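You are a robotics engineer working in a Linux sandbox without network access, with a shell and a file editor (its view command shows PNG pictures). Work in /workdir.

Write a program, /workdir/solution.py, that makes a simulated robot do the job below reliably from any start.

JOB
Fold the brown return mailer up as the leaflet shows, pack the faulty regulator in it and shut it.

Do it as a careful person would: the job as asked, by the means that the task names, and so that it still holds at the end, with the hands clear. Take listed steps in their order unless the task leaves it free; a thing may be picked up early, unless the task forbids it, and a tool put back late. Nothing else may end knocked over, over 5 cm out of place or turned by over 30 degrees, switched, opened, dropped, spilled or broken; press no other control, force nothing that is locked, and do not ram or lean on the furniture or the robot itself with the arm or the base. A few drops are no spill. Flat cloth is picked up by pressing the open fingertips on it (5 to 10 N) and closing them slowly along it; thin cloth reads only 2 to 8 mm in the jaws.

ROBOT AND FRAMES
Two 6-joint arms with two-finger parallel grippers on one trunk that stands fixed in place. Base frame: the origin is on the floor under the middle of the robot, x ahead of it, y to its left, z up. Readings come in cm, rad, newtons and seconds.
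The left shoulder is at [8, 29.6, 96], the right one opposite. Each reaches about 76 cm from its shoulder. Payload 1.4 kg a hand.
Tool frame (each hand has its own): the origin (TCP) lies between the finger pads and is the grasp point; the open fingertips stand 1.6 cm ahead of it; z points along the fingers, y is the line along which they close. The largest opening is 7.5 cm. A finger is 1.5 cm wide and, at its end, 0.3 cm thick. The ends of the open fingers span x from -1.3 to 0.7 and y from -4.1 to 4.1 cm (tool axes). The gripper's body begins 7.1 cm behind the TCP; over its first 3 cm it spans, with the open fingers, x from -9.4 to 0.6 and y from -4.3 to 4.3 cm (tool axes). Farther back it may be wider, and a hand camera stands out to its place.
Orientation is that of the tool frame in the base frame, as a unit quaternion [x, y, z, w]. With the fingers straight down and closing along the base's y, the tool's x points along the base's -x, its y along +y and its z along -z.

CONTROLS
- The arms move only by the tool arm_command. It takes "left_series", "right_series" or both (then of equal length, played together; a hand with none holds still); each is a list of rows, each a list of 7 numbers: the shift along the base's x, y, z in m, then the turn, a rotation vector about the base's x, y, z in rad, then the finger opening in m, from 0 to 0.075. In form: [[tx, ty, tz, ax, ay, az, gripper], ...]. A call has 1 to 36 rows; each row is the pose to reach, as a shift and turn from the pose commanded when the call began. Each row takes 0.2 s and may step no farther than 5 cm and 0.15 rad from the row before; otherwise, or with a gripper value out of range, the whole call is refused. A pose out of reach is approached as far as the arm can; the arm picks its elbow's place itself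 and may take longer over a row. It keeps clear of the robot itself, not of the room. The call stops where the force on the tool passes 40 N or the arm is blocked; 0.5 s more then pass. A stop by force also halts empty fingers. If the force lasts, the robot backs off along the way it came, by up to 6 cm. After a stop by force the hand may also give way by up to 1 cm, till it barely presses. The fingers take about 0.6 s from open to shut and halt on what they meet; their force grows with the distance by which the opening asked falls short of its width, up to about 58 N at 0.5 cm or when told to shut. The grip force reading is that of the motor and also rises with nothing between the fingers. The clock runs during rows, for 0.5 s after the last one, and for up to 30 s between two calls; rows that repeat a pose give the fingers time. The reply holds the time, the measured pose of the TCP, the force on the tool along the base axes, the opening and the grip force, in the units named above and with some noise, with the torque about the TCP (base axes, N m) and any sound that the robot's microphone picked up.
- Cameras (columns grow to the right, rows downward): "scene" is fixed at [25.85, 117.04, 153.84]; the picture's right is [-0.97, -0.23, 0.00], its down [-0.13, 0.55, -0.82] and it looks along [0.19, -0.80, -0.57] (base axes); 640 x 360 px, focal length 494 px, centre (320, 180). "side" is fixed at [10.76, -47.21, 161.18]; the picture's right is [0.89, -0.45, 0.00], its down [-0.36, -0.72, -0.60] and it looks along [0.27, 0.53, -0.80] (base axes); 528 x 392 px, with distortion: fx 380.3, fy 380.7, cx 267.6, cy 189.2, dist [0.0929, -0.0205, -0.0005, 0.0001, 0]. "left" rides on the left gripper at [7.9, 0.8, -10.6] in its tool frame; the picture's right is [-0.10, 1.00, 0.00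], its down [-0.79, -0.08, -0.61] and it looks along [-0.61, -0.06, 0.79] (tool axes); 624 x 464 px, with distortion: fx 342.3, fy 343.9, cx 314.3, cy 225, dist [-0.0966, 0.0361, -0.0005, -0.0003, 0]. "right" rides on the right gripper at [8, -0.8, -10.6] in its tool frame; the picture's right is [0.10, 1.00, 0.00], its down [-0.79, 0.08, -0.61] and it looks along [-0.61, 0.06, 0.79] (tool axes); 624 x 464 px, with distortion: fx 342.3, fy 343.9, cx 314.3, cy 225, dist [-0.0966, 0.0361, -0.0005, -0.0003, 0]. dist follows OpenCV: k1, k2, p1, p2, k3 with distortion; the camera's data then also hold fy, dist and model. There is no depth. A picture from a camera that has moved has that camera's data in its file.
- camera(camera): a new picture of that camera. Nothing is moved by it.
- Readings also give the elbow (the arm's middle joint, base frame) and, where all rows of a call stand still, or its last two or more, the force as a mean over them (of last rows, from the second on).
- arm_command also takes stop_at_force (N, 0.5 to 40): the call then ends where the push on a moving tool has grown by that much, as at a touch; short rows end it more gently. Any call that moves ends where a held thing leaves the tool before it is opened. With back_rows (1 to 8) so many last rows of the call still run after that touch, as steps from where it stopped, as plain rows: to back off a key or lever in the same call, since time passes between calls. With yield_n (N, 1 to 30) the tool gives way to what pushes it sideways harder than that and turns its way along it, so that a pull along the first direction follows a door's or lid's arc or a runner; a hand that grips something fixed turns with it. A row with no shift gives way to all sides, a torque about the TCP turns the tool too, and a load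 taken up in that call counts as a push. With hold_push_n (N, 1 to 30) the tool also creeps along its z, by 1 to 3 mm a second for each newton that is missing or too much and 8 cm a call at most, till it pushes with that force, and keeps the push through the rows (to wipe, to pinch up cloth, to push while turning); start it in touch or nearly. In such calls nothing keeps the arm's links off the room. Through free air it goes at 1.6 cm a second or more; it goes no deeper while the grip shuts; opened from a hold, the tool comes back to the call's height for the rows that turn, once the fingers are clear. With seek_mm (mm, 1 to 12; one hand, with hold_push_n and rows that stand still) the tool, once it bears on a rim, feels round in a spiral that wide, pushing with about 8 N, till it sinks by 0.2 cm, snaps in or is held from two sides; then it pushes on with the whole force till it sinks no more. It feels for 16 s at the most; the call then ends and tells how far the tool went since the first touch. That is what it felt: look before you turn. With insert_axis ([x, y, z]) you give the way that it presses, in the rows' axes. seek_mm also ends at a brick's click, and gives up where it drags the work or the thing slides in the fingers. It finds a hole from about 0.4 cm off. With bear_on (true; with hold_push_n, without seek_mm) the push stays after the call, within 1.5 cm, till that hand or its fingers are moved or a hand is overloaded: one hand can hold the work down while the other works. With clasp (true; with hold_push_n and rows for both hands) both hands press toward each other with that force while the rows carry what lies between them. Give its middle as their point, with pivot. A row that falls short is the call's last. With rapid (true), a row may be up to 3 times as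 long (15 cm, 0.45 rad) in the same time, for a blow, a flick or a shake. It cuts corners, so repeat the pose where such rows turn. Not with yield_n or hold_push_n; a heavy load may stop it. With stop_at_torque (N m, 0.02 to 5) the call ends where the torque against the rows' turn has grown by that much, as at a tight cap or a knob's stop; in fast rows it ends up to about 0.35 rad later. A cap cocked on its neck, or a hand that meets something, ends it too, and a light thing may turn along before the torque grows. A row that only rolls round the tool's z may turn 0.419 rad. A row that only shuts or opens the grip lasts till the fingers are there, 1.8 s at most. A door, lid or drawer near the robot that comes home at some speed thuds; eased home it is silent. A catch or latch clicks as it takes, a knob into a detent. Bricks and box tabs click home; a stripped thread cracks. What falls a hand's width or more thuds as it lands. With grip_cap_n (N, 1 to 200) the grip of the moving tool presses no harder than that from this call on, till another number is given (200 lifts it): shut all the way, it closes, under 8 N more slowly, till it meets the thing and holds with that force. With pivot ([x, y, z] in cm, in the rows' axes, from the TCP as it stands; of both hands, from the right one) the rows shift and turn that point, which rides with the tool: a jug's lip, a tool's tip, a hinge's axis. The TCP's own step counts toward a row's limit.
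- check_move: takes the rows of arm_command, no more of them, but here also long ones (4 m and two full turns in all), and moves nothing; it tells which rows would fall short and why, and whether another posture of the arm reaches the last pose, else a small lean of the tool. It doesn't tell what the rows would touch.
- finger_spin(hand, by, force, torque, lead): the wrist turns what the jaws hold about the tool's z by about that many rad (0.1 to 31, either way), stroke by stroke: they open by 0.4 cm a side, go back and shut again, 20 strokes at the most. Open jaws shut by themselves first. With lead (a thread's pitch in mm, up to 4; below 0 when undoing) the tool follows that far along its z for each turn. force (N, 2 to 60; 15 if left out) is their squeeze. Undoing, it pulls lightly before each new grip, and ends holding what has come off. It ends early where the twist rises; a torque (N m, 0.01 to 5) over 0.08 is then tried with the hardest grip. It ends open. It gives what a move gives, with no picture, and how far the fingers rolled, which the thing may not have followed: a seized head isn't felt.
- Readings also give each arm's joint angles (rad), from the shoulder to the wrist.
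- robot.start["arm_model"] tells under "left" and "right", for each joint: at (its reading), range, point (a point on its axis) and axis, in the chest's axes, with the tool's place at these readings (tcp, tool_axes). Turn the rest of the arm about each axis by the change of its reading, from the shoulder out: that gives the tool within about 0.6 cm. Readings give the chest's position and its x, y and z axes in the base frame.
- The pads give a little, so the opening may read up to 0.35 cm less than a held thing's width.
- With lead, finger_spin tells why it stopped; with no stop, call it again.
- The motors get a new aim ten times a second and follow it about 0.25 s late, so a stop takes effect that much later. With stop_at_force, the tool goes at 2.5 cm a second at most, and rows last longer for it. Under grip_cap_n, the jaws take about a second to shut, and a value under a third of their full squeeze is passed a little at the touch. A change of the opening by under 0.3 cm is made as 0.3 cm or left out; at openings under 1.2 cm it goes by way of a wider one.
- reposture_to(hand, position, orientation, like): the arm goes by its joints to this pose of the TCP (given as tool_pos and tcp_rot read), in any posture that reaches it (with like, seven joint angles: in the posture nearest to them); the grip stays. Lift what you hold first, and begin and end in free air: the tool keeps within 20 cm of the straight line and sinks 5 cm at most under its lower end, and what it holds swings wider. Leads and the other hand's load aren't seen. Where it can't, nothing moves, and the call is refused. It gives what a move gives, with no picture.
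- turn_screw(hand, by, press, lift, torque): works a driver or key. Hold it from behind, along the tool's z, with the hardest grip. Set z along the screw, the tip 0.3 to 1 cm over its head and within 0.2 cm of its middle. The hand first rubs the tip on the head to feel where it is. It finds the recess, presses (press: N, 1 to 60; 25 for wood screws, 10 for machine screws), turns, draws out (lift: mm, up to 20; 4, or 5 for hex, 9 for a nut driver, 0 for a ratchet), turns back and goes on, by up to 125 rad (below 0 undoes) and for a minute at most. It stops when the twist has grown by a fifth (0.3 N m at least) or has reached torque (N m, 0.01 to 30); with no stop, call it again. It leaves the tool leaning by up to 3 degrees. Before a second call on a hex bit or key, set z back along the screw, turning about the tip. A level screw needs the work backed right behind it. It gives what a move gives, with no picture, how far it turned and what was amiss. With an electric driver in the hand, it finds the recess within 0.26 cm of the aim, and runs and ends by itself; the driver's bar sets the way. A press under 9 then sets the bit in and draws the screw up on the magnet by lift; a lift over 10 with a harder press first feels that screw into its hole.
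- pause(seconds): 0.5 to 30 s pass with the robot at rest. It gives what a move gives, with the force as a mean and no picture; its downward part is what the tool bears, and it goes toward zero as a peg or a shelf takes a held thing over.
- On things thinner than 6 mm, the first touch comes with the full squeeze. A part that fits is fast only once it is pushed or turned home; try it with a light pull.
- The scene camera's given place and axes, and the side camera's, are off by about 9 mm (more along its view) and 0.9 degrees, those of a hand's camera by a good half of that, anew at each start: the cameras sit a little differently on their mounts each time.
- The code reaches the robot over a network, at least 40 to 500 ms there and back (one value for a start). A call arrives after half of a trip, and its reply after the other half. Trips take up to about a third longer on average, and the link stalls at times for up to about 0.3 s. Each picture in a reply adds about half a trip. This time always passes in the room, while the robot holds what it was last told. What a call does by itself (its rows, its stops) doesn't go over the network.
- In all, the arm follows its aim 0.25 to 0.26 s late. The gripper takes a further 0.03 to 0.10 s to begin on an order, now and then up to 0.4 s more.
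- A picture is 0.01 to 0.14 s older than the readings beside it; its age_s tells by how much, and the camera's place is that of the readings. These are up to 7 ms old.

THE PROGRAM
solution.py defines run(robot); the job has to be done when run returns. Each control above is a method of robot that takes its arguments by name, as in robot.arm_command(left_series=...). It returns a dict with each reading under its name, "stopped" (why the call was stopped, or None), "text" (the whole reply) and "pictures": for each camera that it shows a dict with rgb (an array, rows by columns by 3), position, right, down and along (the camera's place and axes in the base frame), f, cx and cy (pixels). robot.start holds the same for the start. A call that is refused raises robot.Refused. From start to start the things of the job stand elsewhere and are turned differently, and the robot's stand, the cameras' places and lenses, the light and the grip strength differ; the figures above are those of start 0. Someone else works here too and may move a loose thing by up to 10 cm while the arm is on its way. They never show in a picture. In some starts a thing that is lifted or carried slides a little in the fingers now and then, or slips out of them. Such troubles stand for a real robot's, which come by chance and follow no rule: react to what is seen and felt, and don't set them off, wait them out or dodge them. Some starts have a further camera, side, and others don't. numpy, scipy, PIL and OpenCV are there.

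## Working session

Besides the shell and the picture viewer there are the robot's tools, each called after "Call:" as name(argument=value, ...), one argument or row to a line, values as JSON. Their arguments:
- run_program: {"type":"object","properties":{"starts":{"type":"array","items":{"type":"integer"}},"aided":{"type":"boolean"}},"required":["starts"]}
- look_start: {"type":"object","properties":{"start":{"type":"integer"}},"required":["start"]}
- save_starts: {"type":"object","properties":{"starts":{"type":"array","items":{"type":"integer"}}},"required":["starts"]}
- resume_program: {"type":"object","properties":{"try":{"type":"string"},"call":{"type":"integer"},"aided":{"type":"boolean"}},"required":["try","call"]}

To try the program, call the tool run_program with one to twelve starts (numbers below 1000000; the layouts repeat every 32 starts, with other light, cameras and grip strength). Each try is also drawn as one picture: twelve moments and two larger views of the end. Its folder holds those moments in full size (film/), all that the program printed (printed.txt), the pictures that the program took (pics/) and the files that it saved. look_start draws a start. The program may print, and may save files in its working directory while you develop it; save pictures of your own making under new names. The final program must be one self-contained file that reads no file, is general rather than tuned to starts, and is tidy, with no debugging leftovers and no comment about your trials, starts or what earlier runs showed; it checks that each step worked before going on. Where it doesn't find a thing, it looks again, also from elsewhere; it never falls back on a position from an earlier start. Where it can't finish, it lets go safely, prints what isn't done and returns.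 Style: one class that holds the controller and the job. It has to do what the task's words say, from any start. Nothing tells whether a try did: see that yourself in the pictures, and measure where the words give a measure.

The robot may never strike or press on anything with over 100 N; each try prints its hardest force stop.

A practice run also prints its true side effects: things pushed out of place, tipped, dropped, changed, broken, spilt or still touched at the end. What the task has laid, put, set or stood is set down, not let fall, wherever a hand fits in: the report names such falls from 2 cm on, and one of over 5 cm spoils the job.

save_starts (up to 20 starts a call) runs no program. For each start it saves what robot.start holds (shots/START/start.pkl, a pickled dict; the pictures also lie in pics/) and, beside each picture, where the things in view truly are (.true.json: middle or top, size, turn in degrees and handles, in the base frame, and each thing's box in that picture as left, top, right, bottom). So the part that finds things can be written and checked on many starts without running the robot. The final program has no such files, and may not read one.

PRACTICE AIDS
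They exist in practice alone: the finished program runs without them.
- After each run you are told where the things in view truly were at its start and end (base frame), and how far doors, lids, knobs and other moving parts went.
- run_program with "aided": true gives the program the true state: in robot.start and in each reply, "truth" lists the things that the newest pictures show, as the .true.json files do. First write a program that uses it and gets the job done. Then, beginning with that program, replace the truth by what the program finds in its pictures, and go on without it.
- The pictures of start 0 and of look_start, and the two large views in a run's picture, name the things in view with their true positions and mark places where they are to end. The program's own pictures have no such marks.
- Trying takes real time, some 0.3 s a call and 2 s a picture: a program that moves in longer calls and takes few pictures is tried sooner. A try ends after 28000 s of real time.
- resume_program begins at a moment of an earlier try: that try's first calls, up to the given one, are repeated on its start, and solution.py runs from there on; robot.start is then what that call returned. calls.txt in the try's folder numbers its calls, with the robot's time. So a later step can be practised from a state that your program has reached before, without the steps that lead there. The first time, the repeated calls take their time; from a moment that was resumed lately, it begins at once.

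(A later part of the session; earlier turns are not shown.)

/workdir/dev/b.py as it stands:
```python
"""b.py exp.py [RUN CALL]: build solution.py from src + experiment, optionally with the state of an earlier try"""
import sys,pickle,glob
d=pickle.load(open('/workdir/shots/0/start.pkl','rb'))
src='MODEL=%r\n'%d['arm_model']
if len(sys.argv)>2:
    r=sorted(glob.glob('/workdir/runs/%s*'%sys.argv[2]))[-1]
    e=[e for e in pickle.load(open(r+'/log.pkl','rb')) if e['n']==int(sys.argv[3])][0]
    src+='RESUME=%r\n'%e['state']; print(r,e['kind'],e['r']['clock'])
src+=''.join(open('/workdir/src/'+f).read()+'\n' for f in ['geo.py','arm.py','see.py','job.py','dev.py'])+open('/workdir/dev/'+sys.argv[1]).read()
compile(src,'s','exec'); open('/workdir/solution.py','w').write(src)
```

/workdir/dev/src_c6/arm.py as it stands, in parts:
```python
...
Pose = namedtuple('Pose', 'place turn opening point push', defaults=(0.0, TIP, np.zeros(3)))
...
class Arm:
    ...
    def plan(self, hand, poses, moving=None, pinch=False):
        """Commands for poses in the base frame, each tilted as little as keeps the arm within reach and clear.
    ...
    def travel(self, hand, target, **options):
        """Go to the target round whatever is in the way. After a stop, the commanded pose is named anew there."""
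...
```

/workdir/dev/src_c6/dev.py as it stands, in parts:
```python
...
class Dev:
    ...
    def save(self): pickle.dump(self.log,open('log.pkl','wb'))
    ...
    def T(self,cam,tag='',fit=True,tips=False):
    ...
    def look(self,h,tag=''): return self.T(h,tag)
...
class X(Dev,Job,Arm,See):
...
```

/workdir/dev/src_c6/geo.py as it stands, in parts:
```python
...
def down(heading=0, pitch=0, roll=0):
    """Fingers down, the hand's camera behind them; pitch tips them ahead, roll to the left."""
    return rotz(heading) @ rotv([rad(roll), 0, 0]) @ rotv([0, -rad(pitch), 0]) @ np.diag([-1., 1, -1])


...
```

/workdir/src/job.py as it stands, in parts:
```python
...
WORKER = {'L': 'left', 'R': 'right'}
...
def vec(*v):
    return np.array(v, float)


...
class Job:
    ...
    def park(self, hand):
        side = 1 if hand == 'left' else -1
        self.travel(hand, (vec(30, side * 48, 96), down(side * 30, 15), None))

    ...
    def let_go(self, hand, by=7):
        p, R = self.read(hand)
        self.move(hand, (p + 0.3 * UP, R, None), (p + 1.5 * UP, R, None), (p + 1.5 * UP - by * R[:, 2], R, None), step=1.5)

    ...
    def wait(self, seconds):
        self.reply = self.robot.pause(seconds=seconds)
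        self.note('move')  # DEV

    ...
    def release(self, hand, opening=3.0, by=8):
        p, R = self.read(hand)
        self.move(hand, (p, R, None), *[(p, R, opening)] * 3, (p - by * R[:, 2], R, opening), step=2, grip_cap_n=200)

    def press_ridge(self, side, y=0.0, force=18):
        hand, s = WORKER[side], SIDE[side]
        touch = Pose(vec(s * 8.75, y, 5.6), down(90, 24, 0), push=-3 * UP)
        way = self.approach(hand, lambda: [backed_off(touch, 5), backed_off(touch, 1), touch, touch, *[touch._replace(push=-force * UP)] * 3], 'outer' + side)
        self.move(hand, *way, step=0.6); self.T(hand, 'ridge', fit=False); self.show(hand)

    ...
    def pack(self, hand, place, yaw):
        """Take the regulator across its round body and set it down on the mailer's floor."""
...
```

Call:
resume_program(
  try="054_start21",
  call=97,
  aided=true,
)

```text
start 21: the program ran to its end; ended at 299 s after 36 calls; force stops 0; side effects: rp mailer right side is still touched; rp mailer right inner is still touched; rp mailer left side is still touched; rp mailer left inner is still touched; picture: runs/055_start21/film.png
truly, at the start (base frame, cm): brown return mailer middle [44.0, 16.5, 74.1], turned -2.0 degrees; faulty regulator middle [47.3, -27.8, 76.0], turned 5.0 degrees; brown return mailer inside top [44.0, 16.9, 74.3], turned -2.0 degrees; brown return mailer left front ear middle [32.3, 8.6, 74.1], turned to -0.0 degrees (shut 90.0, open 0.0); brown return mailer front wall middle [43.8, 8.2, 74.1], turned to 0.0 degrees (shut 90.0, open 0.0); brown return mailer left lid wing middle [34.3, 33.3, 74.1], turned to 0.0 degrees (shut 90.0, open 0.0); regulator tray middle [46.9, -27.8, 74.7], turned 5.0 degrees; brown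 return mailer left outer wall middle [32.0, 16.8, 74.1], turned to -0.0 degrees (shut 90.0, open 0.0); brown return mailer left wall top middle [29.0, 16.9, 74.1], turned to 0.0 degrees (shut 90.0, open 0.0); brown return mailer tuck flap middle [44.6, 40.7, 74.1], turned to -0.0 degrees (shut 90.0, open 0.0); brown return mailer left inner wall middle [26.1, 17.0, 74.1], turned to 0.0 degrees (shut 90.0, open 0.0); brown return mailer left back ear middle [32.8, 25.0, 74.1], turned to 0.0 degrees (shut 90.0, open 0.0); brown return mailer right front ear middle [55.2, 8.0, 74.1], turned to -0.0 degrees (shut 90.0, open 0.0); brown return mailer lid middle [44.4, 32.9, 74.1], turned to -0.0 degrees (shut 90.0, open 0.0); brown return mailer back wall middle [44.2, 24.8, 74.1], turned to -0.0 degrees (shut 90.0, open 0.0); brown return mailer right outer wall middle [56.0, 16.2, 74.1], turned to -0.0 degrees (shut 90.0, open 0.0)
truly, at the end (base frame, cm): brown return mailer middle [42.8, 14.5, 74.1], turned -91.0 degrees; faulty regulator middle [47.3, -27.8, 76.0], turned 5.0 degrees; brown return mailer right front ear middle [39.4, 5.6, 76.7], turned to 89.5 degrees (shut 90.0, open 0.0); brown return mailer left inner wall middle [42.9, 23.2, 76.9], turned to 98.0 degrees (shut 90.0, open 0.0); brown return mailer left outer wall middle [42.9, 23.9, 76.8], turned to 89.6 degrees (shut 90.0, open 0.0); brown return mailer left front ear middle [39.7, 23.6, 76.7], turned to 89.5 degrees (shut 90.0, open 0.0); brown return mailer right inner wall middle [42.6, 5.8, 77.0], turned to 100.2 degrees (shut 90.0, open 0.0); brown return mailer right outer wall middle [42.6, 5.2, 76.8], turned to 89.7 degrees (shut 90.0, open 0.0); brown return mailer left wall top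 middle [42.9, 23.5, 79.5], turned to 82.4 degrees (shut 90.0, open 0.0); brown return mailer right wall top middle [42.6, 5.5, 79.5], turned to 80.2 degrees (shut 90.0, open 0.0); brown return mailer left back ear middle [46.2, 23.5, 76.8], turned to 89.5 degrees (shut 90.0, open 0.0); brown return mailer right back ear middle [45.9, 5.5, 76.8], turned to 89.5 degrees (shut 90.0, open 0.0); brown return mailer front wall middle [37.1, 14.6, 76.8], turned to 90.1 degrees (shut 90.0, open 0.0); brown return mailer left lid wing middle [48.9, 24.6, 85.1], turned to 0.2 degrees (shut 90.0, open 0.0); brown return mailer right lid wing middle [48.6, 4.3, 85.1], turned to 0.4 degrees (shut 90.0, open 0.0); brown return mailer back wall middle [48.5, 14.4, 76.8], turned to 87.7 degrees (shut 90.0, open 0.0)
truly, parts that move: brown return mailer left front ear turns from 90 (shut) to 0 (open) degrees: -0 at the start, -0 to 161.6 on the way, 89.5 at the end; brown return mailer front wall turns from 90 (shut) to 0 (open) degrees: 0 at the start, 0 to 98.1 on the way, 90.1 at the end; brown return mailer left lid wing turns from 90 (shut) to 0 (open) degrees: 0 at the start, 0 to 0.3 on the way, 0.2 at the end; brown return mailer left outer wall turns from 90 (shut) to 0 (open) degrees: -0 at the start, -0 to 89.9 on the way, 89.6 at the end; brown return mailer left wall top turns from 90 (shut) to 0 (open) degrees: 0 at the start, 0 to 82.4 on the way, 82.4 at the end; brown return mailer tuck flap turns from 90 (shut) to 0 (open) degrees: -0 at the start, -0 to 17.8 on the way, 17.8 at the end; brown return mailer left inner wall turns from 90 (shut) to 0 (open) degrees: 0 at the start, 0 to 109.9 on the way, 98 at the end; brown return mailer left back ear turns from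 90 (shut) to 0 (open) degrees: 0 at the start, -31.5 to 156.2 on the way, 89.5 at the end
#99  l (42.2 14.2 -90)  n128 0.3
#101 down l (42.2 14.2 -90 t1) back 92 lid 2 
#101  left tip [-8.97  2.12 10.28] F [-1.5  6.8 -1.5] w 6.05
#104 set l (42.2 14.3 -90) back 90 n82 0.1
#106  l (42.2 14.3 -90)  n133 0.3
#108 tipped l (42.2 14.0 -90 t6) outerR 6 
#111 under l (42.3 13.7 -90) outerL 7 topL 4 innerL 3 outerR 1 
  #112 ['stopped in row 33 (left hand): the held thing left the tool; the commanded pose is now the measured one']
#114 roll l (42.1 14.0 -89) back 88 outerL 89 topL 75 innerL 96 frontearL 90 backearL 89 
#117 slid l (42.1 14.2 -89) topL 80 innerL 101 
  #118 ['heard: click, click']
#119  r (42.2 14.2 -90 t3)  n101 0.1
   resync right [0.01 0.11 0.13]
#122  r (42.4 14.2 -90 t3)  n104 0.3
#124 tipped r (42.4 14.5 -90 t10)  
#127 under r (42.4 14.4 -90 t4) outerR 3 
  #128 ['stopped in row 33 (right hand): the held thing left the tool; the commanded pose is now the measured one']
#130 roll r (42.7 14.6 -91 t2) topL 82 innerL 98 outerR 90 topR 77 innerR 102 frontearR 90 
  #132 ['heard: click, click']
#133 slid r (42.8 14.5 -91) topR 80 innerR 100
```

```bash
cd /workdir; cat > dev/i5.py <<'E'
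def run(robot):
    c=X(robot)
    try:
        c.release('right'); c.release('left'); c.look('right')
        for s in 'RL':
            c.press_ridge(s); c.wait(10); c.let_go(WORKER[s]); c.look(WORKER[s],'ridged')
        c.park('left')
        c.travel('right',c.plan('right',[Pose(vec(44,-27.8,86),down(5,20),7.5)])[0]); c.look('right')
        c.pack('right',vec(46.9,-27.8),5); c.park('right'); c.T('scene')
    except Hitch as e: print('HITCH',e)
    finally: c.save()
E
python3 dev/b.py i5.py 055 133
```

```text
/workdir/runs/055_start21 pic 298.6
```

Call:
resume_program(
  try="055_start21",
  call=133,
  aided=true,
)

```text
start 21: the program ran to its end; ended at 372 s after 33 calls; force stops 0; side effects: none; picture: runs/056_start21/film.png
truly, at the start (base frame, cm): brown return mailer middle [44.0, 16.5, 74.1], turned -2.0 degrees; faulty regulator middle [47.3, -27.8, 76.0], turned 5.0 degrees; brown return mailer inside top [44.0, 16.9, 74.3], turned -2.0 degrees; brown return mailer left front ear middle [32.3, 8.6, 74.1], turned to -0.0 degrees (shut 90.0, open 0.0); brown return mailer front wall middle [43.8, 8.2, 74.1], turned to 0.0 degrees (shut 90.0, open 0.0); brown return mailer left lid wing middle [34.3, 33.3, 74.1], turned to 0.0 degrees (shut 90.0, open 0.0); regulator tray middle [46.9, -27.8, 74.7], turned 5.0 degrees; brown return mailer left outer wall middle [32.0, 16.8, 74.1], turned to -0.0 degrees (shut 90.0, open 0.0); brown return mailer left wall top middle [29.0, 16.9, 74.1], turned to 0.0 degrees (shut 90.0, open 0.0); brown return mailer tuck flap middle [44.6, 40.7, 74.1], turned to -0.0 degrees (shut 90.0, open 0.0); brown return mailer left inner wall middle [26.1, 17.0, 74.1], turned to 0.0 degrees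 (shut 90.0, open 0.0); brown return mailer left back ear middle [32.8, 25.0, 74.1], turned to 0.0 degrees (shut 90.0, open 0.0); brown return mailer right front ear middle [55.2, 8.0, 74.1], turned to -0.0 degrees (shut 90.0, open 0.0); brown return mailer lid middle [44.4, 32.9, 74.1], turned to -0.0 degrees (shut 90.0, open 0.0); brown return mailer back wall middle [44.2, 24.8, 74.1], turned to -0.0 degrees (shut 90.0, open 0.0); brown return mailer right outer wall middle [56.0, 16.2, 74.1], turned to -0.0 degrees (shut 90.0, open 0.0)
truly, at the end (base frame, cm): brown return mailer middle [42.9, 14.8, 74.1], turned -93.0 degrees; faulty regulator middle [42.2, 14.8, 75.9], turned 87.0 degrees; brown return mailer inside top [43.3, 14.8, 74.3], turned -93.0 degrees; brown return mailer left wall top middle [43.4, 23.8, 79.4], turned to 92.6 degrees (shut 90.0, open 0.0); brown return mailer left lid wing middle [49.4, 24.6, 85.1], turned to 0.2 degrees (shut 90.0, open 0.0); brown return mailer left front ear middle [40.2, 23.9, 76.7], turned to 89.5 degrees (shut 90.0, open 0.0); brown return mailer left outer wall middle [43.4, 24.1, 76.8], turned to 89.5 degrees (shut 90.0, open 0.0); brown return mailer left inner wall middle [43.4, 23.4, 76.8], turned to 86.6 degrees (shut 90.0, open 0.0); regulator tray middle [46.9, -27.8, 74.7], turned 5.0 degrees; brown return mailer left back ear middle [46.6, 23.6, 76.7], turned to 89.5 degrees (shut 90.0, open 0.0); brown return mailer tuck flap middle [48.5, 14.5, 92.6], turned to 18.0 degrees (shut 90.0, open 0.0); brown return mailer front wall middle [37.2, 15.1, 76.8], turned to 89.1 degrees (shut 90.0, open 0.0); brown return mailer lid middle [48.9, 14.5, 84.9], turned to -1.8 degrees (shut 90.0, open 0.0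); brown return mailer back wall middle [48.6, 14.5, 76.8], turned to 89.3 degrees (shut 90.0, open 0.0)
truly, parts that move: brown return mailer left front ear turns from 90 (shut) to 0 (open) degrees: -0 at the start, -0 to 95.2 on the way, 89.5 at the end; brown return mailer front wall turns from 90 (shut) to 0 (open) degrees: 0 at the start, 0 to 90.9 on the way, 89.1 at the end; brown return mailer left lid wing turns from 90 (shut) to 0 (open) degrees: 0 at the start, 0 to 0.3 on the way, 0.2 at the end; brown return mailer left outer wall turns from 90 (shut) to 0 (open) degrees: -0 at the start, -0 to 90.5 on the way, 89.5 at the end; brown return mailer left wall top turns from 90 (shut) to 0 (open) degrees: 0 at the start, 0 to 94.1 on the way, 92.6 at the end; brown return mailer tuck flap turns from 90 (shut) to 0 (open) degrees: -0 at the start, -0 to 18 on the way, 18 at the end; brown return mailer left inner wall turns from 90 (shut) to 0 (open) degrees: 0 at the start, 0 to 109.9 on the way, 86.6 at the end; brown return mailer left back ear turns from 90 (shut) to 0 (open) degrees: 0 at the start, 0 to 92 on the way, 89.5 at the end
#136  r (42.8 14.6 -91)  n59 0.2
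   resync right [ 0.1  -0.07  0.08]
#139  r (42.8 14.6 -91) lid 0 n51 0.1
#141 ridge r (42.8 14.6 -91) topR 94 innerR 86 backearR 90 
#141  right tip [ 8.93 -0.51  5.3 ] F [-1.48 -2.01 21.2 ] w 0.0
#144 ridged r (42.8 14.6 -91)  n64 0.1
   resync left [ 0.02  0.01 -0.  ]
#147  l (42.8 14.6 -91)  n69 0.2
#149 ridge l (43.2 14.6 -91) topL 94 innerL 86 
#149  left tip [-8.78 -1.05  5.41] F [ 0.47 -3.29 24.5 ] w 0.0
#152 ridged l (43.2 14.6 -91)  n100 0.1
#155  r (43.2 14.6 -91)  n0 0.0
pack 0.3893540794063681 (0, -12, 36)
#159 grip r (43.2 14.6 -91)  
#159  right tip [42.28  4.48  1.39] F [-1.01  0.28 -0.2 ] w 5.08
#161 over r (43.2 14.6 -91)  
#161  right tip [ 0.41 -0.8   3.01] F [-2.65  2.65 -1.7 ] w 5.08
[{'name': 'faulty regulator', 'centre': [42.2, 14.5, 77.0], 'size': [10.8, 5.2, 3.2], 'yaw': 88.0, 'tilt': 2, 'foot_top_z': [75.2, 78.8]}]
#162  right tip [ 0.14 -0.68  1.57] F [ 2.01 -0.46 12.2 ] w 5.08
#164 packed r (42.9 14.8 -93) lid -2 n31 0.1
[{'name': 'faulty regulator', 'centre': [42.2, 14.8, 75.9], 'size': [10.8, 5.2, 3.2], 'yaw': 87.0, 'tilt': 0, 'foot_top_z': [74.3, 77.5]}]
#166  s (42.9 14.8 -93)
```

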